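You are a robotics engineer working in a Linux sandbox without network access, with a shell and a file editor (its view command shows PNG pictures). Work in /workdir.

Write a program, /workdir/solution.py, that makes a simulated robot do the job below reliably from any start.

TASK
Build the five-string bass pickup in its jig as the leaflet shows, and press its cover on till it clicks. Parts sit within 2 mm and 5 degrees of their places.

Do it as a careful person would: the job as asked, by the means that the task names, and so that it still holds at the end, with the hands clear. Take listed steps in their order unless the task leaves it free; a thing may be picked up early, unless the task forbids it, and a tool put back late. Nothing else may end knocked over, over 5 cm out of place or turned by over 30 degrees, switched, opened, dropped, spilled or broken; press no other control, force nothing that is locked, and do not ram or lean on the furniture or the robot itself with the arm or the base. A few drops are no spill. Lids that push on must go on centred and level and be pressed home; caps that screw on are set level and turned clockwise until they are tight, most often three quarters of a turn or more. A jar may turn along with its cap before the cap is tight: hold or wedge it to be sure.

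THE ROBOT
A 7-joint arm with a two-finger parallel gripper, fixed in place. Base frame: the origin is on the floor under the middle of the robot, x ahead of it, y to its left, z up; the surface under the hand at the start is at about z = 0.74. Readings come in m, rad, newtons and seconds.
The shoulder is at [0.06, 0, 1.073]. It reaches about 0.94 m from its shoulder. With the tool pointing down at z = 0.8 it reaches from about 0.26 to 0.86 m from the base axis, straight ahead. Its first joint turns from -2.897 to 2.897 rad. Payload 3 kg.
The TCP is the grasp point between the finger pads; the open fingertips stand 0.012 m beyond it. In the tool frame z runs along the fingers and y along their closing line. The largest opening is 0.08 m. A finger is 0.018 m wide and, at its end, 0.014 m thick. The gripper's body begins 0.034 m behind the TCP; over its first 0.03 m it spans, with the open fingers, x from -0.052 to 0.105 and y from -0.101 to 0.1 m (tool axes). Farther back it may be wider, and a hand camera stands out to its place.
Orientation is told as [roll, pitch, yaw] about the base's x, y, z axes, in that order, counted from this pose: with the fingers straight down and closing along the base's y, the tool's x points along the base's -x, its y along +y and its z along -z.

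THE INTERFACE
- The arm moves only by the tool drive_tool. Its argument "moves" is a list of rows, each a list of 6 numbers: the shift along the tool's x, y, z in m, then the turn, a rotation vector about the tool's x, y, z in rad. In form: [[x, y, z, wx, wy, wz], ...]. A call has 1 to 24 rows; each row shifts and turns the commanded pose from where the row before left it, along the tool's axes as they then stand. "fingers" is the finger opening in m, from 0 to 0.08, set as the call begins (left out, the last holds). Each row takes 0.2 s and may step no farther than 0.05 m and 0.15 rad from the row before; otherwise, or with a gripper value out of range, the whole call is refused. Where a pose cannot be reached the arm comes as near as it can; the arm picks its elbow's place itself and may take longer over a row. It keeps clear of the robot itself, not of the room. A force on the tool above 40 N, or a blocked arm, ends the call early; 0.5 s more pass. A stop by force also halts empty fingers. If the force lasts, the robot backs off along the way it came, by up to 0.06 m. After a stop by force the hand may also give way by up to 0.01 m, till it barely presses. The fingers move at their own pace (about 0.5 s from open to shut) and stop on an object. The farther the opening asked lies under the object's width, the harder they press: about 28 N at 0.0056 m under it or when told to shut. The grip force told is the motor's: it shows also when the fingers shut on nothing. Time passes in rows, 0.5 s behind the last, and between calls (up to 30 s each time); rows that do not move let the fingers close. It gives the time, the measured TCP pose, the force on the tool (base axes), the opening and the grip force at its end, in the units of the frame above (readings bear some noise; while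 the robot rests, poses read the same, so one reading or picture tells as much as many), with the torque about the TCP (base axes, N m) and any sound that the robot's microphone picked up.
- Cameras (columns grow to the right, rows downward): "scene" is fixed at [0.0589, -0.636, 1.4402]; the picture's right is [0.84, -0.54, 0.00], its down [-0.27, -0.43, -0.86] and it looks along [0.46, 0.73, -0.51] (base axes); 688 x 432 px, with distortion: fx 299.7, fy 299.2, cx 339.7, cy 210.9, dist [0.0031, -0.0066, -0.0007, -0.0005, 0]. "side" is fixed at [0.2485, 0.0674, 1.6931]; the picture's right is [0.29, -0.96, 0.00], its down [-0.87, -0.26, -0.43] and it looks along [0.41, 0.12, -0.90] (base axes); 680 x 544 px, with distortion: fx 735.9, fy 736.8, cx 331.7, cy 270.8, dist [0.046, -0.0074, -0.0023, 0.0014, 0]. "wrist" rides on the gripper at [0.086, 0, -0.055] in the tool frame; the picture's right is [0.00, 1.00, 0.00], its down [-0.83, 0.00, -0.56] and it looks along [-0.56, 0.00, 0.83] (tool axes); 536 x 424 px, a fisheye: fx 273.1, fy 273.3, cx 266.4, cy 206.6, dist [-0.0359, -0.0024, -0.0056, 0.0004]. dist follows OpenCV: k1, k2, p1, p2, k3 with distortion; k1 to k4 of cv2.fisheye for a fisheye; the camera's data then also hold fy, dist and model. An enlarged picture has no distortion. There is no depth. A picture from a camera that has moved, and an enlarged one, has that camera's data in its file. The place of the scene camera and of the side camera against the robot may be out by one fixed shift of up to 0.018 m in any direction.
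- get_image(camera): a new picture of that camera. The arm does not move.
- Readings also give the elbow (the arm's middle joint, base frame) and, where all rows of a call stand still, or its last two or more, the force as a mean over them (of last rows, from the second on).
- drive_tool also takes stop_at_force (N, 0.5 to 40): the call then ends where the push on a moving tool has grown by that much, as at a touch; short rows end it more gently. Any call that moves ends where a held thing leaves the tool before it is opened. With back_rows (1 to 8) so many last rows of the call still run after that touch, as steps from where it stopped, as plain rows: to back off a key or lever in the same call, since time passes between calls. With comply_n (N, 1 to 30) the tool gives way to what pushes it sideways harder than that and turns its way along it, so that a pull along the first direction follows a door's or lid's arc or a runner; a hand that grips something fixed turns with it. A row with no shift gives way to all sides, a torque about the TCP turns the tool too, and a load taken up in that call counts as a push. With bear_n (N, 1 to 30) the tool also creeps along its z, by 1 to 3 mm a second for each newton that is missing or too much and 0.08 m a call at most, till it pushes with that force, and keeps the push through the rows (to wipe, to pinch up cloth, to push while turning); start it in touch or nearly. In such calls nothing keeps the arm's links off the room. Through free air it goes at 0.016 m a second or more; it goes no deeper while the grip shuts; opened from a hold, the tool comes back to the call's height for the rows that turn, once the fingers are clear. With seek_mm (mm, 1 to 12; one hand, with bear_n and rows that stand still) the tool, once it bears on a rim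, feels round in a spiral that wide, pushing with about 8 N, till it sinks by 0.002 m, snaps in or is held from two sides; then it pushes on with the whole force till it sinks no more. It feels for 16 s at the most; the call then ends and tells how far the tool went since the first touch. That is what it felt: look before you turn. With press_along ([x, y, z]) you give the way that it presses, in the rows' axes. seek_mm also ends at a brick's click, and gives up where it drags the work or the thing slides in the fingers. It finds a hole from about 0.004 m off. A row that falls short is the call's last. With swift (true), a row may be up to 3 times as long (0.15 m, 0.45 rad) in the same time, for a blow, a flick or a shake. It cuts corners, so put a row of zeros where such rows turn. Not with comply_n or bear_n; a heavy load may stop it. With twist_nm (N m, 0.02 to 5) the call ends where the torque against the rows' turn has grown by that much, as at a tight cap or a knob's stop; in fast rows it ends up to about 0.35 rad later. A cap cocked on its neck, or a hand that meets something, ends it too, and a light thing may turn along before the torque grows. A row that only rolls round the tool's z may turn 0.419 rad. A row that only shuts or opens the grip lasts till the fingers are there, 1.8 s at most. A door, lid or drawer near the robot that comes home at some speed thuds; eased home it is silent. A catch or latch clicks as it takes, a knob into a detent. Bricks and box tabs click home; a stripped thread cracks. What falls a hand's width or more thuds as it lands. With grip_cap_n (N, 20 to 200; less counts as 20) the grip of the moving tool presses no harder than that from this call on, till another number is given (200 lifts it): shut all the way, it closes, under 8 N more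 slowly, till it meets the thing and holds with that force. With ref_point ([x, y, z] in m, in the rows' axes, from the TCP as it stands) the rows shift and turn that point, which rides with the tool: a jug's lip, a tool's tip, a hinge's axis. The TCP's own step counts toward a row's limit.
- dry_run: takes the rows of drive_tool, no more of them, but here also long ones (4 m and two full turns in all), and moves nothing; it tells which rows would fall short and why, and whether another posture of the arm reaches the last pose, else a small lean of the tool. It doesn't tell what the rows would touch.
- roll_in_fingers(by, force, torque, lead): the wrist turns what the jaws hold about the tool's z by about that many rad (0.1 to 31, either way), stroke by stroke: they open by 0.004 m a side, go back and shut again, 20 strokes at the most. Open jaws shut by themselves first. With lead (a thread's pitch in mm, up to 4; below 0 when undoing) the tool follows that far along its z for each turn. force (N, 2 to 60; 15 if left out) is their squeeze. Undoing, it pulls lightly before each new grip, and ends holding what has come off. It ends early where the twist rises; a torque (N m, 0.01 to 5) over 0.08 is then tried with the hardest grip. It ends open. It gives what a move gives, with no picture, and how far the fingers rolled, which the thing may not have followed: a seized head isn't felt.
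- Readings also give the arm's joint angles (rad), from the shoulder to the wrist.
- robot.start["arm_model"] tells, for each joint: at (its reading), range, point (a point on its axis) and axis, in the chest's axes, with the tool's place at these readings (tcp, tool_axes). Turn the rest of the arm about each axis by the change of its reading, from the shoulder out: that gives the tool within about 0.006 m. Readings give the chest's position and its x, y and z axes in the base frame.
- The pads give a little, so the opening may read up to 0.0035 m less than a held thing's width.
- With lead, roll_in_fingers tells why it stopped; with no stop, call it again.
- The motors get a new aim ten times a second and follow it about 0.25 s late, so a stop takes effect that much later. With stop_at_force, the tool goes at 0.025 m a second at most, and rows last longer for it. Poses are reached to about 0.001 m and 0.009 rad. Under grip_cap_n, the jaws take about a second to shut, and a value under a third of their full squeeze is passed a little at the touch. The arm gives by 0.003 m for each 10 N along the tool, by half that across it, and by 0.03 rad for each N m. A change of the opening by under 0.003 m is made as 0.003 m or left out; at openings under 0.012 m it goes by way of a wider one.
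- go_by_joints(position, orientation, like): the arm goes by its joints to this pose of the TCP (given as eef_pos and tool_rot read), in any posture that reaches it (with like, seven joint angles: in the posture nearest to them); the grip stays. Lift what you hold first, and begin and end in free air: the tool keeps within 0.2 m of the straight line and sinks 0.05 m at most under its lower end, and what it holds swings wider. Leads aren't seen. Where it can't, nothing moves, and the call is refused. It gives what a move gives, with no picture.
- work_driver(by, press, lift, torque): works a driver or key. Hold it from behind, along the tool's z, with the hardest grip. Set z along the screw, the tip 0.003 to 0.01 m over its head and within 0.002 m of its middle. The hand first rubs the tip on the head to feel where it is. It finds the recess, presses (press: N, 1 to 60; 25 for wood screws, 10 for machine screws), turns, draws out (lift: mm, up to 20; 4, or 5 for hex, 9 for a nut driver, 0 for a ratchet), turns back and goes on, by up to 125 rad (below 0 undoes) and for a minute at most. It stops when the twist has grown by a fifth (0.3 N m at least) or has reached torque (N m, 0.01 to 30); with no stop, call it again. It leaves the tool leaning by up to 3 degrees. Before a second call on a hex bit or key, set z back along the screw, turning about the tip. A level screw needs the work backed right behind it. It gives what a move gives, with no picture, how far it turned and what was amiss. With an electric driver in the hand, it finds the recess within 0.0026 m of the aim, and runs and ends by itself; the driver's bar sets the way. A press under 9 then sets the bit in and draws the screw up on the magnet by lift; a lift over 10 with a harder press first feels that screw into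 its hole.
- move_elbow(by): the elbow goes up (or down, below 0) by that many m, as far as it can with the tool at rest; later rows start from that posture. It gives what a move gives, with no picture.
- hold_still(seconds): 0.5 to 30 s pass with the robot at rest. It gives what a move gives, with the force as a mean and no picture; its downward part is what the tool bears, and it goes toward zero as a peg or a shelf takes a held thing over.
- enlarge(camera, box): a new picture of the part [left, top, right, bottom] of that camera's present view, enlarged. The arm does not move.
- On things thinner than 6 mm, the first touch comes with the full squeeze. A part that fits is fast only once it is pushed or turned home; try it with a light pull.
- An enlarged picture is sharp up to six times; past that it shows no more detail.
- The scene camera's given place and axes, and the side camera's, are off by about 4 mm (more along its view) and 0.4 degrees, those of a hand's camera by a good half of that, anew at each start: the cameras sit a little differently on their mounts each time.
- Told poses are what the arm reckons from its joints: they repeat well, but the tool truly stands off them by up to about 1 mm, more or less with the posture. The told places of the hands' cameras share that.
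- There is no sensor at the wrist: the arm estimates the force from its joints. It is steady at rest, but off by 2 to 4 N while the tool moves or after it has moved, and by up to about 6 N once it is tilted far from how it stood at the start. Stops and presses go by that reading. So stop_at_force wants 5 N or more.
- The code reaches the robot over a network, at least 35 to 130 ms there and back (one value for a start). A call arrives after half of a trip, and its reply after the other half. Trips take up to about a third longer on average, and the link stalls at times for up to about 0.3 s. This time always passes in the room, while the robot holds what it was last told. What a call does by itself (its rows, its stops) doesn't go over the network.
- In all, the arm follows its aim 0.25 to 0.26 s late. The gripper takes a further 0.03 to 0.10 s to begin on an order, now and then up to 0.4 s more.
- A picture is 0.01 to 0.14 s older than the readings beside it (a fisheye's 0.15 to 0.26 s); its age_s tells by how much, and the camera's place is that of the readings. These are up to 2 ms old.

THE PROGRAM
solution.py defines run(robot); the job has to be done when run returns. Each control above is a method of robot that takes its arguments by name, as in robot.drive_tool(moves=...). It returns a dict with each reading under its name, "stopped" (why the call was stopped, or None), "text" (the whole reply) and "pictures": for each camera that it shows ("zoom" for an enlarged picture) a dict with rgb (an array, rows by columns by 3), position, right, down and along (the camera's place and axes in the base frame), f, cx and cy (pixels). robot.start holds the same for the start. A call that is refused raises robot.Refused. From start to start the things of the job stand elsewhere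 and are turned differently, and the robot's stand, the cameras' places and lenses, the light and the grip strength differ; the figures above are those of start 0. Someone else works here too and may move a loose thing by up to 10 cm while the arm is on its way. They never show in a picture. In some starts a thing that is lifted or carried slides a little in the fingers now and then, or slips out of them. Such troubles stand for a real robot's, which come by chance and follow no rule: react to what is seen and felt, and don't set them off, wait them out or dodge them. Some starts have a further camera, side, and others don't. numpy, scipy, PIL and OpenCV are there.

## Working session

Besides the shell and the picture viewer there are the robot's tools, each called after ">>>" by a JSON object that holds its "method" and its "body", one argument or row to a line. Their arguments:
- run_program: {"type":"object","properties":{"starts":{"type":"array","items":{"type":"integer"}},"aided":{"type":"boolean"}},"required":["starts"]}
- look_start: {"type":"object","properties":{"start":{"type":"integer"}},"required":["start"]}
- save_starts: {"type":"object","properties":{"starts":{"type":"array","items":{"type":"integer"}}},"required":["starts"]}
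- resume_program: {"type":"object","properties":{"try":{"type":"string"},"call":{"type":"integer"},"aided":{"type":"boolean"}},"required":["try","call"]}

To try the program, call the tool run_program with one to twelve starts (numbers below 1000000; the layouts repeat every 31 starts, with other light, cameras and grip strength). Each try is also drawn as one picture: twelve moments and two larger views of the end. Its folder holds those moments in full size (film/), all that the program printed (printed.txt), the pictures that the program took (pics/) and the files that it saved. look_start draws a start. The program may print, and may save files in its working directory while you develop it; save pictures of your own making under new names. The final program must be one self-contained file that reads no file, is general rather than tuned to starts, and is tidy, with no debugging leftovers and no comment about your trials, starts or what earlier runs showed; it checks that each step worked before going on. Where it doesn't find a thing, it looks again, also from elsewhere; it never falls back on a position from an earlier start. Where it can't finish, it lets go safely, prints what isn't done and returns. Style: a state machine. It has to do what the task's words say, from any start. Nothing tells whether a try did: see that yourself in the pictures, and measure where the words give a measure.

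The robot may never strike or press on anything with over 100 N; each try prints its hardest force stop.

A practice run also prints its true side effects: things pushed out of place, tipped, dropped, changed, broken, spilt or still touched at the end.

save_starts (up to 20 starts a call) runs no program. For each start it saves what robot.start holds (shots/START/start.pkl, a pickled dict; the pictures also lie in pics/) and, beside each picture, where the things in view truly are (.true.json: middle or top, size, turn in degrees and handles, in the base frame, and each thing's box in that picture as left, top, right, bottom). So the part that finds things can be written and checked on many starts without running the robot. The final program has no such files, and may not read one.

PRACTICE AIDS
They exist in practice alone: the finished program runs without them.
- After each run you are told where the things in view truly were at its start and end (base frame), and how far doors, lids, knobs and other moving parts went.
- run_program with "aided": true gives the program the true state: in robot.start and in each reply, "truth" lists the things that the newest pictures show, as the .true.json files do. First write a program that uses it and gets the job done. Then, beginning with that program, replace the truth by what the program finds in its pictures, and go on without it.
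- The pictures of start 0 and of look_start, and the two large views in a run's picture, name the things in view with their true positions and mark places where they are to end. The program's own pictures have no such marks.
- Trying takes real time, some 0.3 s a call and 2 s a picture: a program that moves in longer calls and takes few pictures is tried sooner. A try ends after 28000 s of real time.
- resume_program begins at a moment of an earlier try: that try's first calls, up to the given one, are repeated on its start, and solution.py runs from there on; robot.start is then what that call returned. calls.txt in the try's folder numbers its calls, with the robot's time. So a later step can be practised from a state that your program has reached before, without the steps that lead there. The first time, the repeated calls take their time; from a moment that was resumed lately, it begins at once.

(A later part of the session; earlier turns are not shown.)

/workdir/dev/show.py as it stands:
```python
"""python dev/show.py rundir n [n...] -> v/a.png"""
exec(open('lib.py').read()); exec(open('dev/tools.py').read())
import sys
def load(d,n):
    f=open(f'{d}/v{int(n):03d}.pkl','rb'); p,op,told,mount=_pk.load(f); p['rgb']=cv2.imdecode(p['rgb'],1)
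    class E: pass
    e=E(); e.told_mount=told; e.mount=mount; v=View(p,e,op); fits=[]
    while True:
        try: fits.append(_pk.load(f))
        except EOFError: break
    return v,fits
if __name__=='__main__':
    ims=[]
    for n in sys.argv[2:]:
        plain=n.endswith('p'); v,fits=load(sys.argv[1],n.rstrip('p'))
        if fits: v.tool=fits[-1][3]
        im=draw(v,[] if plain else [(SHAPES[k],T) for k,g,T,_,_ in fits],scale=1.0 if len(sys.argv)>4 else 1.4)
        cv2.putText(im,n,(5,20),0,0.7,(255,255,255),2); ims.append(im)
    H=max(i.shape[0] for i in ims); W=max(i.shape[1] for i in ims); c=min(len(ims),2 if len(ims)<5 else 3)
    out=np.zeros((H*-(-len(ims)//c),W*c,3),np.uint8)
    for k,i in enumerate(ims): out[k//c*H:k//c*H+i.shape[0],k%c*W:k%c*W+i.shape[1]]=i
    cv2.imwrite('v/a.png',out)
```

```bash
cd /workdir; cat src/i_bench.py; cat dev/t_chk3.py
```

```text
# ---------------------------------------------------------------- what is known of the bench

class Bench:
    """The jig, the parts built into it, and all that lies round it."""

    def __init__(self, jig):
        self.jig, self.table = jig, jig[2, 3]
        self.frame = Thing("jig", jig, margin=1)
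        self.leaflet, self.stands, self.loose = [], [], []
        self.built = {}
        self.empty_places = []

    def things(self, without=None):
        things = [self.frame, *self.leaflet, *self.stands, *self.built.values(), *self.loose]
        return [thing for thing in things if thing is not without]

    def ground(self, without=None):
        return Ground(self.jig, self.things(without))

    def near(self, point, without=None, distance=0.2):
        return [thing for thing in self.things(without) if norm(thing.middle - point) < distance]

    def free_seats(self, kind):
        return [index for index in range(len(SEATS[kind])) if (kind, index) not in self.built]

    def next_kind(self):
        return next((kind for kind in SEATS if self.free_seats(kind)), None)

    def shortfall(self, kind):
        return len(self.free_seats(kind)) - sum(thing.kind == kind for thing in self.loose)

    def build(self, kind, index):
        self.built[kind, index] = Thing(kind, self.jig @ SEATS[kind][index], margin=1, built=True)

    def off_seat(self, kind, index, T):
        """How far the middle line of a part's upper side lies beside its place, and how far above or below."""
        reach = 0 if kind == "pole" else SHAPES[kind].high[0]
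        ends = np.array([(x, 0, SIDES[kind] * MM) for x in (-reach, reach)])
        found = apply(inverse(self.jig @ SEATS[kind][index]) @ T, ends)
        misses = found[found[:, 0].argsort()] - ends
        return norm(misses[:, :2]).max(), max(misses[:, 2], key=abs)

    def take_stock(self, views, along, before):
        """Finds afresh all that lies up to so far along the jig and before it."""
        def region(places):
            x, y = ((places - self.jig[:2, 3]) @ self.jig[:2, :2]).T
            return (np.abs(x) < along) & (-before < y) & (y < 0.24) & (norm(places - SHOULDER[:2]) < 0.92)

        leaflet = find_leaflet(views, self.jig)
        self.leaflet, self.stands, self.loose = [leaflet] if leaflet else self.leaflet, [], []
        bounds = apply(self.jig, [(x, y, 0) for x in (-along - 0.06, along + 0.06) for y in (-before - 0.03, 0.27)])
        relief = Relief(views, bounds.min(axis=0), bounds.max(axis=0), self.table, blockers=blockers_of(self.leaflet))
        tone = table_tone(views)
        for kind in ("tray", "holder"):
            self.stands += find_things(kind, 1, relief, tone, self.things(), region)
        for kind in ("plate", "cover", "coil", "magnet", "pole"):
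            wanted = len(self.free_seats(kind))
            doubts = [place for other, place in self.empty_places if other == kind]
            found = find_things(kind, wanted + len(doubts), relief, tone, self.things(), region) if wanted else []
            found.sort(key=lambda thing: sum(norm(thing.middle - place) < 8 * MM for place in doubts))
            self.loose += found[:wanted]

    def is_seated(self, kind, index, T):
        beside, above = self.off_seat(kind, index, T)
        return beside < 2 * MM and -2 * MM < above < 1.2 * MM

    def is_on_work(self, thing):
        """Whether a loose thing lies where the pickup is built."""
        points = apply(inverse(self.jig), thing.surface())
        return (np.abs(points[:, :2]) < [54 * MM, 27 * MM]).all(axis=1).any()

    def uppermost(self, thing):
        """The thing itself, or the loose thing that has to come off it first."""
        return next((other for other in self.loose if other is not thing and thing.bears(other)
                     and other.middle[2] > thing.middle[2]), thing)

    def seat_goals(self, kind):
        """The poses that the next part of this kind may take in the jig."""
        yaws = np.radians(range(0, 360, 15) if kind == "pole" else (0, 180))
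        seat = self.jig @ SEATS[kind][self.free_seats(kind)[0]]
        return [seat @ turn(Z * yaw) for yaw in yaws]

    def table_goals(self, part, ground, attitudes):
        """Poses, in these attitudes, at which the part has room all round it on the table."""
        places = apply(self.jig, grid((-0.3, -0.24), (0.3, 0.12), 15 * MM) @ np.eye(2, 3))
        places = places[np.abs(norm((places - SHOULDER)[:, :2]) - 0.56) < 0.16]
        gaps = cv2.distanceTransform((ground.heights < self.table + MM).astype(np.uint8), cv2.DIST_L2, 3) * MM
        ample = (120 if part.kind == "pole" else 45) * MM
        goals = []
        for yaw in np.radians(range(0, 360, 30)):
            outline = apply(turn(Z * yaw) @ attitudes[0], part.shape.points[::10])
            room = gaps[ground.cells((places[:, None] + outline).reshape(-1, 3))].reshape(len(places), -1).min(axis=1)
            best = np.argmax(np.minimum(room, ample) - 0.03 * norm(places - part.middle))
            spot = flat_pose(*places[best], yaw)
            if is_easy(part.kind, spot @ attitudes[0], ground):
                goals += [(room[best], spot @ attitude) for attitude in attitudes]
        most = max((room for room, _ in goals), default=0)
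        return [goal for room, goal in goals if room > min(0.7 * most, 35 * MM)]


# ---------------------------------------------------------------- close looks

def reaches_in(view, point, doubt):
    """How far (in pixels, pass by pass) edges are sought for a thing that may be off by doubt."""
    first = doubt * view.focal / norm(view.camera[:3, 3] - point)
    return np.geomspace(max(first, 4), 2, 4)


def spread_of(kind, doubt, angle):
    return np.r_[np.full(3, doubt), angle, angle, 0.001 if kind == "pole" else angle]


def best_fit(kind, guess, views, spread, doubt, blockers, steps=((0,) * 6,), enough=0.7):
    """The best fit that is reached from the guess or from some steps away from it."""
    best = guess, 0.0
    for step in steps:
        start = nudged(guess, np.asarray(step, float))
        reaches = reaches_in(views[-1], guess[:3, 3], doubt)
        found = fit(SHAPES[kind], start, views, spread, reaches, blockers)
        best = found if found[1] > best[1] + 0.04 else best
        if best[1] > enough:
            break
    return best


def vantages(eye, point, ground, twists):
    """Tool poses from which the hand camera looks down on a point, the best first."""
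    azimuth = np.arctan2(*(point - SHOULDER)[1::-1])
    for distance, pitch, twist in itertools.product((0.2, 0.28), (15, 0, -15, -28), twists):
        yaw = azimuth + np.radians(twist)
        stand = eye.stand_off(point, distance, yaw, apply(turn(Z * yaw), Y * np.radians(pitch)))
        if strain_of(stand) < np.inf and ground.hand_room(stand, 0.08) > 25 * MM:
            yield stand


def seen_again(part, guess, views, bench):
    """The part as close views show it, near the guess."""
    others = bench.near(part.middle, without=part)
    reaches = reaches_in(views[0], part.middle, 3 * MM)
    best = None
    for x, y in ((0, 0), (4, 0), (-4, 0), (0, 4), (0, -4)):
        thing = fit_thing(part.kind, shift(x * MM, y * MM) @ guess, views, bench.table, others, reaches)
        best = thing if best is None or thing.agreement > best.agreement else best
        if best.agreement > 0.7:
            break
    return best
import sys,re,glob,os
exec(open('dev/show.py').read().split("if __name__")[0])
for d in sys.argv[1:]:
    L=open(d+'/log.txt').read().split('\n'); last={}
    for l in L:
        m=re.match(r'\s+fit (coil|pole) v\[(\d+), (\d+)\]',l)
        if m: last[m.group(1)]=(m.group(2),m.group(3))
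    for kind,ns in last.items():
        vs=[]
        for n in ns:
            v,fits=load(d,n); k,g,T,tool,_=fits[0]; v.tool=g@inverse(T)@tool; vs.append(v); J=g
        o=[]
        for i,S in enumerate(SEATS['pole']):
            bl=[(SHAPES['coil'],J@C) for C in SEATS['coil']]+[(SHAPES['pole'],J@C) for j,C in enumerate(SEATS['pole']) if j!=i and kind=='pole']
            T,q=best_fit('pole',J@S,vs,spread_of('pole',1.5*MM,0.05),2*MM,bl)
            top=apply(J@S,Z*0.017)+grid((-0.003,-0.003),(0.003,0.003),0.001)@np.eye(2,3); ring=apply(J@S,np.array(circle(0,0,12,7.5))*MM)
            def tone(P): return np.median([v.tones[u[1],u[0]].mean() for v in vs for u in v.project(P).astype(int)])
            o.append(f'{q:.2f}z{difference(J@S,T)[2]*1e3:.1f}d{tone(top)-tone(ring):.1f}')
        print(d[5:],'EMPTY' if kind=='coil' else 'full ',' '.join(o),flush=True)
```

```bash
cd /workdir; cat src/a_geom.py src/b_shapes.py src/c_arm.py
```

```text
import heapq
import itertools
from collections import Counter, namedtuple
from enum import Enum
from functools import cached_property, lru_cache

import cv2
import numpy as np
from scipy.optimize import least_squares
from scipy.spatial.transform import Rotation

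MM = 1e-3
X, Y, Z = np.eye(3)


# ---------------------------------------------------------------- poses (4 x 4 matrices)

def pose(position=(0, 0, 0), axes=np.eye(3)):
    T = np.eye(4)
    T[:3, :3], T[:3, 3] = axes, position
    return T


def shift(x=0.0, y=0.0, z=0.0):
    return pose((x, y, z))


def turn(vector):
    return pose(axes=cv2.Rodrigues(np.asarray(vector, float))[0])


def inverse(T):
    return pose(-T[:3, :3].T @ T[:3, 3], T[:3, :3].T)


def apply(T, points):
    return np.asarray(points) @ T[:3, :3].T + T[:3, 3]


def nudged(T, step):
    """T after a shift and a turn, both along its own axes."""
    return T @ pose(step[:3], turn(step[3:])[:3, :3])


def difference(A, B):
    """The step for which nudged(A, step) is B."""
    D = inverse(A) @ B
    return np.r_[D[:3, 3], Rotation.from_matrix(D[:3, :3]).as_rotvec()]


def flat_pose(x, y, z, yaw=0.0):
    return shift(x, y, z) @ turn(Z * yaw)


def yaw_of(T):
    return np.arctan2(T[1, 0], T[0, 0])


def unit(v):
    return v / np.maximum(np.linalg.norm(v, axis=-1, keepdims=True), 1e-12)


def norm(v):
    return np.linalg.norm(v, axis=-1)


def wrap(angle, period=2 * np.pi):
    return (angle + period / 2) % period - period / 2


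def grid(low, high, step):
    """Places (x, y) that fill a rectangle."""
    x, y = np.meshgrid(*[np.arange(a, b + step / 2, step) for a, b in zip(low[:2], high[:2])])
    return np.c_[x.ravel(), y.ravel()]


# ---------------------------------------------------------------- shapes (given in mm)

def rectangle(x0, x1, y0, y1, z, radius=0.0):
    x0, x1, y0, y1 = min(x0, x1), max(x0, x1), min(y0, y1), max(y0, y1)
    corners = [(x1 - radius, y1 - radius), (x0 + radius, y1 - radius),
               (x0 + radius, y0 + radius), (x1 - radius, y0 + radius)]
    arc = np.linspace(0, np.pi / 2, 5) if radius else [0.0]
    return [(x + radius * np.cos(a + k * np.pi / 2), y + radius * np.sin(a + k * np.pi / 2), z)
            for k, (x, y) in enumerate(corners) for a in arc]


def circle(x, y, z, radius, corners=24):
    angles = np.arange(corners) * 2 * np.pi / corners
    return [(x + radius * np.cos(a), y + radius * np.sin(a), z) for a in angles]


class Solid:
    """A convex body: level outlines with equal corner counts, from the bottom up."""

    def __init__(self, *outlines):
        V = np.array(outlines, float) * MM
        after = np.roll(V, -1, axis=1)
        sides = unit(np.cross(after[:-1] - V[:-1], V[1:] - V[:-1]))
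        cap = np.broadcast_to(Z, sides[:1].shape)
        below, above = np.concatenate([-cap, sides]), np.concatenate([sides, cap])
        level = np.stack([V, after, below, above], axis=2).reshape(-1, 4, 3)
        rising = np.stack([V[:-1], V[1:], np.roll(sides, 1, axis=1), sides], axis=2)
        self.edges = np.concatenate([level, rising.reshape(-1, 4, 3)])
        self.corners = V.reshape(-1, 3)
        self.normals = np.vstack([sides.reshape(-1, 3), -Z, Z])
        self.offsets = (self.corners @ self.normals.T).max(axis=0)
        self.low, self.high = self.corners.min(axis=0), self.corners.max(axis=0)

    def hides(self, eye, points, depth=0.1 * MM):
        """Whether the lines of sight from the eye to the points pass through the body."""
        room = self.offsets - depth - self.normals @ eye
        speed = (points - eye) @ self.normals.T
        reach = room / np.where(np.abs(speed) < 1e-12, 1e-12, speed)
        enter = np.where(speed < 0, reach, 0.0).max(axis=1)
        leave = np.where(speed >= 0, reach, 1.0).min(axis=1)
        return enter < np.minimum(leave, 1.0)

    def top(self, T, places):
        """Heights of the body's upper side, at pose T, over the places (x, y); 0 beside it."""
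        normals = self.normals @ T[:3, :3].T
        room = self.offsets + normals @ T[:3, 3] - places @ normals[:, :2].T
        rise = np.where(np.abs(normals[:, 2]) < 1e-9, 1e-9, normals[:, 2])
        upper, lower = (room / rise)[:, rise > 0].min(axis=1), (room / rise)[:, rise < 0].max(axis=1)
        return np.where(upper >= lower, upper, 0.0)


def slab(length, width, z0, z1, radius=0.0, x=0.0, y=0.0):
    return Solid(*[rectangle(x - length / 2, x + length / 2, y - width / 2, y + width / 2, z, radius)
                   for z in (z0, z1)])


def lathe(x, y, *profile, corners=24):
    return Solid(*[circle(x, y, z, radius, corners) for z, radius in profile])


def rim(x, y, z, radius, facing=1):
    """The edge of a round hole or mark in a level face."""
    ring = np.array(circle(x, y, z, radius)) * MM
    normal = np.broadcast_to(facing * Z, ring.shape)
    return np.stack([ring, np.roll(ring, -1, axis=0), normal, normal], axis=1)


class Shape:
    """Solids and rims, with points strewn along their edges for matching with pictures."""

    def __init__(self, solids, rims=(), spacing=1.5):
        self.solids = solids
        edges = np.concatenate([s.edges for s in solids] + list(rims))
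        is_rim = np.arange(len(edges)) >= sum(len(s.edges) for s in solids)
        lengths = norm(edges[:, 1] - edges[:, 0])
        counts = np.maximum(1, np.round(lengths / (spacing * MM))).astype(int)
        which = np.repeat(np.arange(len(edges)), counts)
        along = np.concatenate([(np.arange(n) + 0.5) / n for n in counts])[:, None]
        start, end, self.face_a, self.face_b = edges[which].transpose(1, 0, 2)
        self.points = start + along * (end - start)
        self.tangents = unit(end - start)
        self.weights = (lengths / counts)[which] / (spacing * MM)
        self.sharp = is_rim[which] | ((self.face_a * self.face_b).sum(axis=1) < 0.85)
        self.corners = np.vstack([s.corners for s in solids])
        self.low, self.high = self.corners.min(axis=0), self.corners.max(axis=0)
        self.middle = (self.low + self.high) / 2

    def hides(self, eye, points):
        hidden = np.zeros(len(points), bool)
        rays = unit(points - eye)
        for solid in self.solids:
            to_solid = (solid.low + solid.high) / 2 - eye
            near = ~hidden & (norm(np.cross(rays, to_solid)) < norm(solid.high - solid.low) / 2)
            if near.any():
                hidden[near] = solid.hides(eye, points[near])
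        return hidden

    def depth(self, points):
        """How far each point lies inside the shape; below 0 outside."""
        return np.max([(s.offsets - points @ s.normals.T).min(axis=1) for s in self.solids], axis=0)

    def top(self, T, places):
        return np.max([solid.top(T, places) for solid in self.solids], axis=0)

    def visible(self, eye):
        """Indices of the edge points that show from the eye (given in the shape's frame)."""
        to_eye = eye - self.points
        a, b = (self.face_a * to_eye).sum(axis=1) > 0, (self.face_b * to_eye).sum(axis=1) > 0
        facing = np.flatnonzero(np.where(self.sharp, a | b, a ^ b))
        return facing[~self.hides(eye, self.points[facing])]


# ---------------------------------------------------------------- the things of the job
# Each has its origin in the middle of its underside and its length along x.

QUADRANTS = list(itertools.product((1, -1), repeat=2))
ROWS = (11.6, -11.6)
HOLES = (-35.0, -17.5, 0.0, 17.5, 35.0)
PIN_X = 45.6


def bevelled(length, width, z0, z1, radius, bevel):
    levels = ((z0, bevel), (z0 + bevel, 0), (z1 - bevel, 0), (z1, bevel))
    return Solid(*[rectangle(b - length / 2, length / 2 - b, b - width / 2, width / 2 - b, z, radius - b)
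                   for z, b in levels])


def jig_shape():
    solids = [bevelled(149.6, 94.6, 0, 14, 2.5, 1.1), bevelled(92, 34, 13, 21.8, 1.2, 0.5)]
    levels = ((14, 0), (27, 0), (28.8, 1.1))
    for a, b in QUADRANTS:
        solids.append(Solid(*[rectangle(a * (53 + c), a * 57, b * 14, b * 30, z) for z, c in levels]))
        solids.append(Solid(*[rectangle(a * 39, a * 53, b * (26 + c), b * 30, z) for z, c in levels]))
    return Shape(solids, [rim(a * 67.1, b * 39.1, 14.6, 4) for a, b in QUADRANTS])


def plate_shape():
    solids = [slab(105, 50.8, 0, 2, 3)]
    for a, y in itertools.product((1, -1), ROWS):
        solids += [slab(3, 19, 2, 6.4, x=a * 41, y=y),
                   slab(14, 3, 2, 6.4, x=a * 32.5, y=y + 8), slab(14, 3, 2, 6.4, x=a * 32.5, y=y - 8),
                   lathe(a * PIN_X, y, (2, 3), (8, 3)),
                   lathe(a * PIN_X, y, (8, 1.6), (14.3, 1.6), (16, 0.7))]
    return Shape(solids)


def coil_shape():
    solids = [slab(100, 22, 0, 0.8, 7.5), slab(98, 20, 0.8, 11.2, 6.5), slab(100, 22, 11.2, 12, 7.5)]
    holes = [(x, 5.0) for x in HOLES] + [(x, 2.0) for x in (-PIN_X, PIN_X)]
    return Shape(solids, [rim(x, 0, z, r, facing) for x, r in holes for z, facing in ((0, -1), (12, 1))])


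@lru_cache(maxsize=None)
def hand_shape(opening):
    """The gripper in the tool frame, for an opening in m."""
    def finger(side, *levels):
        return Solid(*[rectangle(-w, w, side * (gap + inner), side * (gap + outer), z)
                       for z, w, inner, outer in levels])

    gap = opening / MM / 2
    solids = [slab(40, 204, -110, -34)]
    for side in (1, -1):
        solids += [finger(side, (-6, 9, 0, 14.8), (9, 9, 0, 14.8), (12, 6.5, 0, 14.8)),
                   finger(side, (-23, 10, 17, 25), (-6, 9, 8, 15.5)),
                   finger(side, (-34, 10.5, 10.5, 25), (-22, 10, 10.5, 25))]
    return Shape(solids)


@lru_cache(maxsize=None)
def hand_points(opening):
    """Points all over the hand, with its camera and wrist, for telling how near it comes to things."""
    body = Solid(rectangle(-32, 32, -102, 102, -110), rectangle(-32, 32, -102, 102, -48),
                 rectangle(-22, 22, -101, 101, -34))
    bulk = Shape([body, slab(32, 60, -80, -34, x=-36), slab(76, 36, -80, -38, x=68),
                  lathe(0, 0, (-300, 55), (-110, 55), corners=8)], spacing=7)
    tips = [(x, side * (opening / MM / 2 + y), 12) for x in (-3, 0, 3) for y in (3, 6, 9, 12) for side in (1, -1)]
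    return np.vstack([bulk.points, Shape(hand_shape(opening).solids[1:], spacing=2.5).points, np.array(tips) * MM])


SHAPES = {
    "jig": jig_shape(),
    "plate": plate_shape(),
    "magnet": Shape([slab(78, 12, 0, 6)], spacing=1.0),
    "coil": coil_shape(),
    "pole": Shape([lathe(0, 0, (0, 4.05), (0.7, 4.75), (16.3, 4.75), (17, 4.05), corners=48)], spacing=0.5),
    "cover": Shape([slab(104.8, 51, 0, 21, 2.8)], [rim(x, y, 21, 5.33) for x in HOLES for y in ROWS]),
    "tray": Shape([slab(240, 90, 0, 6)] + [slab(247, 8, 6, 15, y=y) for y in (28, -28)], spacing=3),
    "leaflet": Shape([slab(420, 297, -1, 0, y=148.5)], spacing=5),
    "holder": Shape([slab(150, 70, 0, 12.6)],
                    [rim(x, y, 12.6, 5.4) for x in range(-60, 61, 30) for y in (20, -20)], spacing=2),
}

# The height of each part's sides (mm), and its seats on the jig in the leaflet's order.
SIDES = {"plate": 2, "magnet": 6, "coil": 12, "pole": 17, "cover": 21}
SEATS = {
    "plate": [shift(z=22 * MM)],
    "magnet": [shift(0, y * MM, 24 * MM) for y in ROWS],
    "coil": [shift(0, y * MM, 30 * MM) for y in ROWS],
    "pole": [shift(x * MM, y * MM, 30 * MM) for y in ROWS for x in HOLES],
    "cover": [shift(z=23.4 * MM)],
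}


# ---------------------------------------------------------------- the arm

DOWN = np.diag([-1.0, 1.0, -1.0])
SHOULDER = np.array([0.06, 0.0, 1.073])
FINGERTIP = 12 * MM
MID_TWIST = np.pi / 4
GRIP = 28


class Trouble(Exception):
    """A step did not work; the text tells which."""


def tool_pose(position, yaw, lean=(0, 0, 0)):
    """The tool pointing down, turned by yaw and then leant about a level axis."""
    return pose(position, (turn(lean) @ turn(Z * yaw))[:3, :3] @ DOWN)


def to_polar(T):
    """Radius, azimuth, height, wrist twist and lean: values that blend without passing a joint limit."""
    x, y, _ = T[:3, 3] - SHOULDER
    azimuth = np.arctan2(y, x)
    axes = turn(-Z * azimuth)[:3, :3] @ T[:3, :3] @ DOWN
    lean = unit(np.cross(Z, axes[:, 2])) * np.arccos(np.clip(axes[2, 2], -1, 1))
    twist = wrap(yaw_of(turn(-lean)[:3, :3] @ axes) - MID_TWIST) + MID_TWIST
    return np.array([np.hypot(x, y), azimuth, T[2, 3], twist, lean[0], lean[1]])


def from_polar(values):
    radius, azimuth, height, twist, lean_x, lean_y = values
    local = tool_pose((radius, 0, height), twist, (lean_x, lean_y, 0))
    return shift(*SHOULDER[:2]) @ turn(Z * azimuth) @ local


def spare_reach(T):
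    """How much farther the arm could stretch at this pose; below 0 it is out of reach."""
    x, y, z = apply(inverse(T), SHOULDER) + [0, 0, 0.207]
    return 0.7194 - np.hypot(np.hypot(x, y) - 0.088, z)


def in_range(T, spare=10 * MM):
    radius, _, _, twist, _, _ = to_polar(T)
    return spare < spare_reach(T) < 0.46 and radius > 0.27 and abs(twist - MID_TWIST) < 2.6


def line(start, goal, step, angle_step=0.13):
    """Poses from start to goal along a straight line."""
    way = difference(start, goal)
    count = int(max(1, np.ceil(norm(way[:3]) / step - 1e-6), np.ceil(norm(way[3:]) / angle_step)))
    return [nudged(start, way * (i + 1) / count) for i in range(count)]


def arc(start, goal, step):
    """Poses from start to goal on a way round the robot."""
    a, b = to_polar(start), to_polar(goal)
    for count in itertools.count(1):
        poses = [from_polar(a + (b - a) * i / count) for i in range(count + 1)]
        rows = np.array([difference(p, q) for p, q in zip(poses, poses[1:])])
        if norm(rows[:, :3]).max() <= step and norm(rows[:, 3:]).max() <= 0.14:
            return poses[1:]


class Arm:
    """Drives the tool and keeps the newest readings."""

    def __init__(self, robot):
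        self.robot = robot
        self.clicks = 0
        self.read(robot.start)

    def read(self, reply):
        self.reply = reply
        self.pose = pose(reply["eef_pos"], Rotation.from_euler("xyz", reply["tool_rot"]).as_matrix() @ DOWN)
        self.opening = reply["gripper_width"]
        self.clicks += any(sound in str(reply.get("heard")) for sound in ("snap", "click"))

    def follow(self, poses, rest=0, **options):
        """Drives through the poses. Tells whether a touch that was asked for ended the move."""
        poses = [self.pose, *poses]
        poses = [self.pose] + [T for a, b in zip(poses, poses[1:]) for T in line(a, b, 48 * MM, 0.145)]
        poses += [poses[-1]] * rest
        rows = [difference(a, b).tolist() for a, b in zip(poses, poses[1:])]
        for i in range(0, len(rows), 24):
            self.read(self.robot.drive_tool(moves=rows[i:i + 24], **options))
            reason = self.reply["stopped"]
            if reason and "as much as was asked" in reason:
                return True
            if reason:
                raise Trouble(reason)
            if any(key.startswith("out of reach") for key in self.reply):
                raise Trouble("the arm fell short of its way")
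        return False

    def travel(self, goal, rest=3, **options):
        self.follow(arc(self.pose, goal, 45 * MM), rest, **options)

    def slide(self, goal, step=10 * MM, rest=2, **options):
        return self.follow(line(self.pose, goal, step), rest, **options)

    def feel(self, goal, force=6):
        """Moves slowly toward the goal and tells whether it touched something on the way."""
        return self.slide(goal, 1 * MM, stop_at_force=force)

    def settle(self, goal, tolerance=0.8 * MM):
        for _ in range(3):
            miss = difference(self.pose, goal)
            if norm(miss[:3]) < tolerance and norm(miss[3:]) < 0.012:
                break
            self.slide(goal)

    def rise(self, height, step=10 * MM):
        self.slide(shift(z=height) @ self.pose, step)

    def fingers(self, opening):
        """Sets the opening. A jolt at the first touch may stop the order, which is then given again."""
        for _ in range(3):
            self.read(self.robot.drive_tool(moves=[[0] * 6] * 3, fingers=float(min(opening, 0.08)), grip_cap_n=GRIP))
            if not self.reply["stopped"]:
                break
```

```bash
cd /workdir; cat src/d_eye.py src/e_search.py src/f_survey.py
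```

```text
# ---------------------------------------------------------------- the hand camera

def camera_pose(picture):
    u, _, v = np.linalg.svd(np.array([picture["right"], picture["down"], picture["along"]]).T)
    return pose(picture["position"], u @ v)


class View:
    """An enlarged (undistorted) picture of the hand camera."""

    def __init__(self, picture, eye, opening):
        self.eye, self.rgb = eye, picture["rgb"]
        self.focal, self.centre = picture["f"], np.array([picture["cx"], picture["cy"]])
        self.size = np.array(self.rgb.shape[1::-1])
        self.tool = camera_pose(picture) @ inverse(eye.told_mount)
        self.hand = hand_shape(round(opening, 4))
        self.tones = cv2.GaussianBlur(np.log(self.rgb.astype(np.float32) + 15), (0, 0), 0.9)

    @property
    def camera(self):
        return self.tool @ self.eye.mount

    def project(self, points):
        local = apply(inverse(self.camera), points)
        return local[..., :2] / np.maximum(local[..., 2:], 1e-3) * self.focal + self.centre

    def inside(self, pixels, margin=0):
        return ((pixels >= margin) & (pixels <= self.size - 1 - margin)).all(axis=-1)

    def hidden(self, points, blockers=()):
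        """Which points lie behind the hand or behind one of the (shape, pose) blockers."""
        hidden = np.zeros(len(points), bool)
        for shape, T in [(self.hand, self.tool), *blockers]:
            to_shape = inverse(T)
            hidden |= shape.hides(apply(to_shape, self.camera[:3, 3]), apply(to_shape, points))
        return hidden

    def clear_mask(self, blockers=()):
        """1 where the picture is free of the fingers and of the blockers."""
        mask = np.ones(self.rgb.shape[:2], np.float32)
        bodies = [apply(self.tool, solid.corners) for solid in self.hand.solids[1:]]
        for points in bodies + [apply(T, shape.points) for shape, T in blockers]:
            points = points[apply(inverse(self.camera), points)[:, 2] > 0.02]
            if len(points):
                cv2.fillConvexPoly(mask, cv2.convexHull(self.project(points).round().astype(np.int32)), 0)
        return cv2.erode(mask, np.ones((9, 9)), borderValue=0)


class Eye:
    """Takes views, and knows how the camera truly sits on the hand."""

    def __init__(self, arm):
        self.arm = arm
        self.lens = arm.reply["pictures"]["wrist"]
        self.told_mount = inverse(arm.pose) @ camera_pose(self.lens)
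        self.mount = self.told_mount

    def fisheye_pixels(self, points):
        lens = self.lens
        local = apply(inverse(self.arm.pose @ self.mount), points)
        angle = np.arctan2(norm(local[:, :2]), local[:, 2])
        radius = angle * np.polyval([*lens["dist"][::-1], 1], angle ** 2)
        return unit(local[:, :2]) * radius[:, None] * [lens["f"], lens["fy"]] + [lens["cx"], lens["cy"]]

    def look(self, points, margin=6):
        """An enlarged view that shows the points."""
        pixels = self.fisheye_pixels(points)
        limit = np.array(self.lens["rgb"].shape[1::-1]) - 1
        middle = np.clip((pixels.min(axis=0) + pixels.max(axis=0)) / 2, 0, limit)
        half = np.maximum(np.ptp(pixels, axis=0) / 2 + margin, 40)
        return self.enlarge(np.r_[np.maximum(middle - half, 0), np.minimum(middle + half, limit)])

    def enlarge(self, box):
        reply = self.arm.robot.enlarge(camera="wrist", box=[int(round(v)) for v in box])
        return View(reply["pictures"]["zoom"], self, self.arm.opening)

    def stand_off(self, point, distance, yaw, lean=(0, 0, 0)):
        """The tool pose from which the camera looks straight at the point."""
        axes = tool_pose((0, 0, 0), yaw, lean)
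        return shift(*(point - apply(axes @ self.mount, Z * distance))) @ axes


# ---------------------------------------------------------------- fitting shapes to views

Match = namedtuple("Match", "points pixels normals weights expected")


def match_edges(shape, T, view, reach, blockers=()):
    """Looks across each visible edge of the shape for the nearest edge in the picture."""
    index = shape.visible(apply(inverse(T), view.camera[:3, 3]))
    points = apply(T, shape.points[index])
    pixels = view.project(points)
    shown = view.inside(pixels, reach + 3) & ~view.hidden(points, blockers)
    index, pixels = index[shown], pixels[shown]
    if not len(index):
        return Match(np.zeros((0, 3)), pixels, pixels, np.zeros(0), 0.0)
    along = unit(view.project(apply(T, shape.points[index] + 0.1 * MM * shape.tangents[index])) - pixels)
    across = along[:, ::-1] * [1, -1]
    steps = np.arange(-np.ceil(reach) - 1, np.ceil(reach) + 1.1, 0.5)
    profile = 0
    for offset in (-1.5, 0, 1.5):
        grid = ((pixels + offset * along)[:, None] + steps[:, None] * across[:, None]).astype(np.float32)
        profile = profile + cv2.remap(view.tones, grid[..., 0], grid[..., 1], cv2.INTER_CUBIC) / 3
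    slope = norm(profile[:, 2:] - profile[:, :-2])
    before, here, after, steps = slope[:, :-2], slope[:, 1:-1], slope[:, 2:], steps[2:-2]
    merit = np.where((here > before) & (here >= after), np.minimum(here, 0.15), 0)
    merit = merit * np.exp(-0.5 * (steps / (0.6 * reach)) ** 2)
    best = np.arange(len(index)), merit.argmax(axis=1)
    bend = np.minimum(before[best] - 2 * here[best] + after[best], -1e-9)
    offsets = steps[best[1]] + 0.25 * (before[best] - after[best]) / bend
    weights = np.clip((here[best] - 0.035) / 0.1, 0, 1) * (merit[best] > 0) * shape.weights[index]
    found = weights > 0
    return Match(shape.points[index][found], (pixels + offsets[:, None] * across)[found],
                 across[found], weights[found], shape.weights[index].sum())


def edge_equations(match, T, view, reach):
    """Normal equations for a step of T, and how much of the edges agree with the picture."""
    in_camera = inverse(view.camera) @ T
    local = apply(in_camera, match.points)
    ray = local[:, :2] / local[:, 2:]
    misses = ((ray * view.focal + view.centre - match.pixels) * match.normals).sum(axis=1)
    pull = np.c_[match.normals, -(match.normals * ray).sum(axis=1)] * view.focal / local[:, 2:]
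    pull = pull @ in_camera[:3, :3]
    J = np.c_[pull, np.cross(match.points, pull)]
    weights = match.weights / (1 + (misses / (0.3 * reach)) ** 2) / 4
    agreement = (match.weights * np.exp(-0.5 * misses ** 2)).sum()
    return J.T @ (J * weights[:, None]), J.T @ (weights * misses), agreement


def fit(shape, guess, views, spread, reaches=(8, 5, 3, 2), blockers=(), start=None):
    """The pose near the guess (spread: its doubt along its own six axes) that suits the views best.

    Also gives the share of the visible edges that the pictures bear out."""
    prior = np.diag(np.asarray(spread, float) ** -2)
    T = guess if start is None else start
    for reach in reaches:
        matches = [match_edges(shape, T, view, reach, blockers) for view in views]
        for _ in range(3):
            H, g, agreement = map(sum, zip(*[edge_equations(m, T, v, reach) for m, v in zip(matches, views)]))
            T = nudged(T, -np.linalg.solve(H + prior, g + prior @ difference(guess, T)))
    return T, agreement / max(sum(m.expected for m in matches), 10)


# ---------------------------------------------------------------- searching views for things

TABLE_GUESS = 0.74


class Relief:
    """Edges and colours of several views, gathered on a grid of places above a patch of the table.

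    An edge is kept as a complex number with twice its direction as the angle."""

    LEVEL = 3 * MM

    def __init__(self, views, low, high, table, cell=1.5 * MM, levels=21, blockers=()):
        self.views, self.cell, self.table = views, cell, table
        self.origin = np.r_[low[:2], table]
        self.size = tuple(np.ceil((high[:2] - low[:2]) / cell).astype(int))
        edges = np.zeros((levels, *self.size[::-1], 2), np.float32)
        tones = np.zeros((levels, *self.size[::-1], 3), np.float32)
        seen = np.zeros((levels, *self.size[::-1]), np.float32)
        for view in views:
            flat, shown = self.flatten(view, blockers)
            field = self.edge_field(flat, shown)
            flat = self.shrink(flat * shown[..., None])
            shown = self.shrink(shown)
            for level in range(levels):
                lift = self.lifting(view, level * self.LEVEL)
                for total, layer in ((edges, field), (tones, flat), (seen, shown)):
                    total[level] += cv2.warpAffine(layer, lift, self.size)
        for total in (edges, tones):
            total /= np.maximum(seen, 0.5)[..., None]
        self.edges, self.tones, self.shown = edges.view(np.complex64)[..., 0], tones, seen > 0.5

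    def shrink(self, layer):
        return cv2.resize(layer, self.size, interpolation=cv2.INTER_AREA)

    def flatten(self, view, blockers):
        """The view as the table's plane would look from above, at half the cell size."""
        to_camera = inverse(view.camera)
        corner = apply(to_camera, self.origin - [self.cell / 4, self.cell / 4, 0])
        lens = np.array([[view.focal, 0, view.centre[0]], [0, view.focal, view.centre[1]], [0, 0, 1]])
        warp = lens @ np.c_[to_camera[:3, :2] * self.cell / 2, corner]
        size, flags = (2 * self.size[0], 2 * self.size[1]), cv2.WARP_INVERSE_MAP | cv2.INTER_LINEAR
        flat = cv2.warpPerspective(view.tones, warp, size, flags=flags, borderMode=cv2.BORDER_REPLICATE)
        shown = cv2.warpPerspective(view.clear_mask(blockers), warp, size, flags=flags)
        ahead = np.add.outer(np.arange(size[1]) * warp[2, 1], np.arange(size[0]) * warp[2, 0]) + warp[2, 2]
        return flat, (shown * (ahead > 0)).astype(np.float32)

    def edge_field(self, flat, shown):
        dx, dy = (cv2.Sobel(flat, -1, *order, scale=1000 / 8) for order in ((1, 0), (0, 1)))
        strongest = (dx * dx + dy * dy).argmax(axis=2)[..., None]
        dx, dy = (np.take_along_axis(d, strongest, 2)[..., 0] for d in (dx, dy))
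        on_edge = cv2.Canny(dx.astype(np.int16), dy.astype(np.int16), 15, 30, L2gradient=True) > 0
        power = dx * dx + dy * dy + 1e-6
        field = np.dstack([dy * dy - dx * dx, -2 * dx * dy]) * (on_edge * shown / power)[..., None]
        field = cv2.GaussianBlur(self.shrink(field.astype(np.float32)), (0, 0), 1.0) * 5
        return field / np.maximum(norm(field), 1)[..., None]

    def lifting(self, view, height):
        """Moves a flattened view from the table's plane to one that is higher."""
        eye = (view.camera[:3, 3] - self.origin) / self.cell
        scale = 1 - height / self.cell / eye[2]
        return np.c_[np.eye(2) * scale, eye[:2] * (1 - scale)]

    def cells(self, points):
        index = np.rint((points - self.origin) / [self.cell, self.cell, self.LEVEL]).astype(np.int32)
        x, y, z = (np.clip(index[..., i], 0, n - 1) for i, n in enumerate(self.shown.shape[::-1]))
        return (z * self.size[1] + y) * self.size[0] + x

    def places(self, mask, every=2):
        """The table's points under the cells of a mask."""
        y, x = np.nonzero(mask[::every, ::every])
        return self.origin + np.c_[x, y, 0 * x] * self.cell * every

    def score(self, outline, positions, axes):
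        """How well an outline lies on edges, for many poses at once."""
        points, tangents = outline
        cells = self.cells(positions[:, None] + points @ axes.transpose(0, 2, 1))
        return (self.edges.ravel()[cells] * unturn(tangents @ axes.transpose(0, 2, 1))).real.mean(axis=1)

    def gather(self, volume, points, places):
        """The volume's values at the points, as they stand over each of many places."""
        middle = self.origin + np.r_[self.size, 0] // 2 * self.cell
        offsets = self.cells(middle + points) - self.cells(middle)
        return volume.ravel().take(self.cells(places)[:, None] + offsets, mode="clip")


def unturn(directions):
    return (directions[..., 0] - 1j * directions[..., 1]) ** 2


def outline_of(shape, attitude, count=64):
    """Points and directions of the edges that a shape in this attitude shows from above."""
    up = attitude[2, :3]
    index = shape.visible(shape.middle + up * 100)
    index = index[np.abs(shape.tangents[index] @ up) < 0.7]
    marks = np.cumsum(shape.weights[index])
    index = index[np.searchsorted(marks, (np.arange(count) + 0.5) / count * marks[-1])]
    return shape.points[index], shape.tangents[index]


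def resting(shape, lift=0, pitch=0, roll=0):
    """A pose with the shape's middle over the origin and its lowest point at lift (mm and degrees)."""
    T = turn(Y * np.radians(pitch)) @ turn(X * np.radians(roll)) @ shift(*-shape.middle)
    return shift(z=lift * MM - apply(T, shape.corners)[:, 2].min()) @ T


def upper_side(shape, T, step=2 * MM):
    corners = apply(T, shape.corners)
    places = grid(corners.min(axis=0) + step / 2, corners.max(axis=0), step)
    heights = shape.top(shift(z=1) @ T, places)
    return np.c_[places, heights - 1][heights > 0]


def scan(relief, shape, attitudes, places, yaws, apart, suits=None):
    """Yields the best poses, some way apart, among all places, yaws and attitudes.

    They are judged by the edges round them and, if given, by a volume that tells where the colour suits."""
    best = np.zeros(len(places))
    poses = np.zeros((len(places), 4, 4))
    for attitude in attitudes:
        points, tangents = outline_of(shape, attitude)
        face = upper_side(shape, attitude)
        face = np.random.default_rng(0).permutation(face)[:24]
        for yaw in yaws:
            T = turn(Z * yaw) @ attitude
            directions = unturn(tangents @ T[:3, :3].T).astype(np.complex64)
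            scores = (relief.gather(relief.edges, apply(T, points), places) @ directions).real / len(points)
            if suits is not None:
                scores *= np.minimum(1.4 * relief.gather(suits, apply(turn(Z * yaw), face), places).mean(axis=1), 1)
            better = scores > best
            best[better], poses[better] = scores[better], T
    poses[:, :3, 3] += places
    while best.max(initial=0) > 0.2:
        chosen = best.argmax()
        best[norm(places - places[chosen]) < apart] = 0
        yield poses[chosen]


def climb(relief, shape, T, spread):
    """Improves a pose by random trials that close in on the best."""
    outline, dice = outline_of(shape, T), np.random.default_rng(0)
    corners = shape.solids[0].corners
    for scale in (1.0, 1.0, 0.7, 0.7, 0.5, 0.35, 0.25):
        steps = np.vstack([np.zeros(6), dice.normal(size=(400, 6)) * spread * scale])
        axes = T[:3, :3] @ Rotation.from_rotvec(steps[:, 3:]).as_matrix()
        positions = apply(T, shape.middle + steps[:, :3]) - axes @ shape.middle
        sunk = relief.table - positions[:, 2] - (axes[:, 2] @ corners.T).min(axis=1)
        positions[:, 2] += np.maximum(sunk, 0)
        best = relief.score(outline, positions, axes).argmax()
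        T = pose(positions[best], axes[best])
    return T


# ---------------------------------------------------------------- the jig and the camera's mount

def jig_in(view):
    """The jig's pose if the view shows it. Its y axis points away from the robot."""
    foot = apply(view.tool, [-0.13, 0, 0])
    relief = Relief([view], foot - 0.33, foot + 0.33, TABLE_GUESS, 2 * MM, 11)
    warmth = relief.tones[6, ..., 0] - relief.tones[6, ..., 2]
    pads = cv2.GaussianBlur(warmth, (0, 0), 14) - cv2.GaussianBlur(warmth, (0, 0), 3) > 0.1
    places = relief.places(pads & relief.shown[6])
    guesses = scan(relief, SHAPES["jig"], [shift()], places, np.radians(np.arange(0, 180, 3)), 0.03)
    for guess in itertools.islice(guesses, 3):
        T, agreement = fit(SHAPES["jig"], guess, [view], [0.005, 0.005, 0.003, 0.005, 0.005, 0.05], (4, 3, 2))
        if agreement > 0.5:
            return T if T[:3, 1] @ (T[:3, 3] - SHOULDER) > 0 else T @ turn(Z * np.pi)
    return None


def find_jig(arm, eye):
    """Sweeps the hand camera round the robot, the second time from other places."""
    here = to_polar(arm.pose)[1]
    for radius, azimuths in ((0.47, (30, 65, -5, -40, 100)), (0.56, range(-58, 120, 22))):
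        for azimuth in sorted(np.radians(azimuths), key=lambda a: abs(a - here)):
            arm.travel(from_polar([radius, azimuth, 1.09, 0, 0, 0]))
            jig = jig_in(eye.enlarge([126, 20, 406, 290]))
            if jig is not None:
                return jig
    raise Trouble("the jig was not found")


def calibration_views(arm, eye, jig):
    shape, views = SHAPES["jig"], []
    azimuth = to_polar(jig @ pose(axes=DOWN))[1]
    for twist, pitch, roll in ((0, -15, 0), (-80, 10, 15), (-30, 20, 0), (50, 0, -20), (100, 25, 0), (170, 15, 0)):
        yaw = azimuth + np.radians(twist)
        lean = apply(turn(Z * yaw), np.radians([roll, pitch, 0]))
        stand = eye.stand_off(apply(jig, shape.middle), 0.21, yaw, lean)
        if in_range(stand):
            arm.travel(stand, rest=3)
            views.append(eye.look(apply(jig, shape.corners)))
    return views


def calibrate(eye, jig, views):
    """Finds the camera's mount and the jig's pose that agree with the jig as seen from all sides."""
    def misses(x):
        mount, level = nudged(eye.told_mount, x[:6]), flat_pose(*x[6:])
        rows = [difference(level, view.tool @ mount @ T) / np.repeat([0.3 * MM, 0.002], 3) for view, T in seen]
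        return np.r_[np.ravel(rows), x[:6] / 0.005]

    x = np.r_[np.zeros(6), jig[:3, 3], yaw_of(jig)]
    for reaches, doubt in (((30, 20, 14, 10, 6, 3, 2), 0.01), ((10, 6, 3, 2), 0.002), ((4, 3, 2), 0.002)):
        fits = [(view, *fit(SHAPES["jig"], jig, [view], [doubt] * 6, reaches)) for view in views]
        seen = [(view, inverse(view.camera) @ T) for view, T, agreement in fits if agreement > 0.35]
        if len(seen) >= 2:
            x = least_squares(misses, x, loss="soft_l1", x_scale=MM).x
            eye.mount, jig = nudged(eye.told_mount, x[:6]), flat_pose(*x[6:])
    if len(seen) < 4 or np.abs(misses(x)).mean() > 1.5:
        return None
    return jig


def survey_stands(eye, jig, spots):
    """Yields a tool pose from which to view the table round each spot (given along and across the jig)."""
    yaw = yaw_of(jig) + np.pi / 2
    for along, across in spots:
        spot = apply(jig, [along, across, 0])
        for pitch in np.radians((18, 9, 0, -9, -18)):
            stand = eye.stand_off(spot, 0.34, yaw, apply(turn(Z * yaw), Y * pitch))
            if in_range(stand) and apply(inverse(jig), stand[:3, 3])[1] < 0.13:
                yield stand
                break
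```

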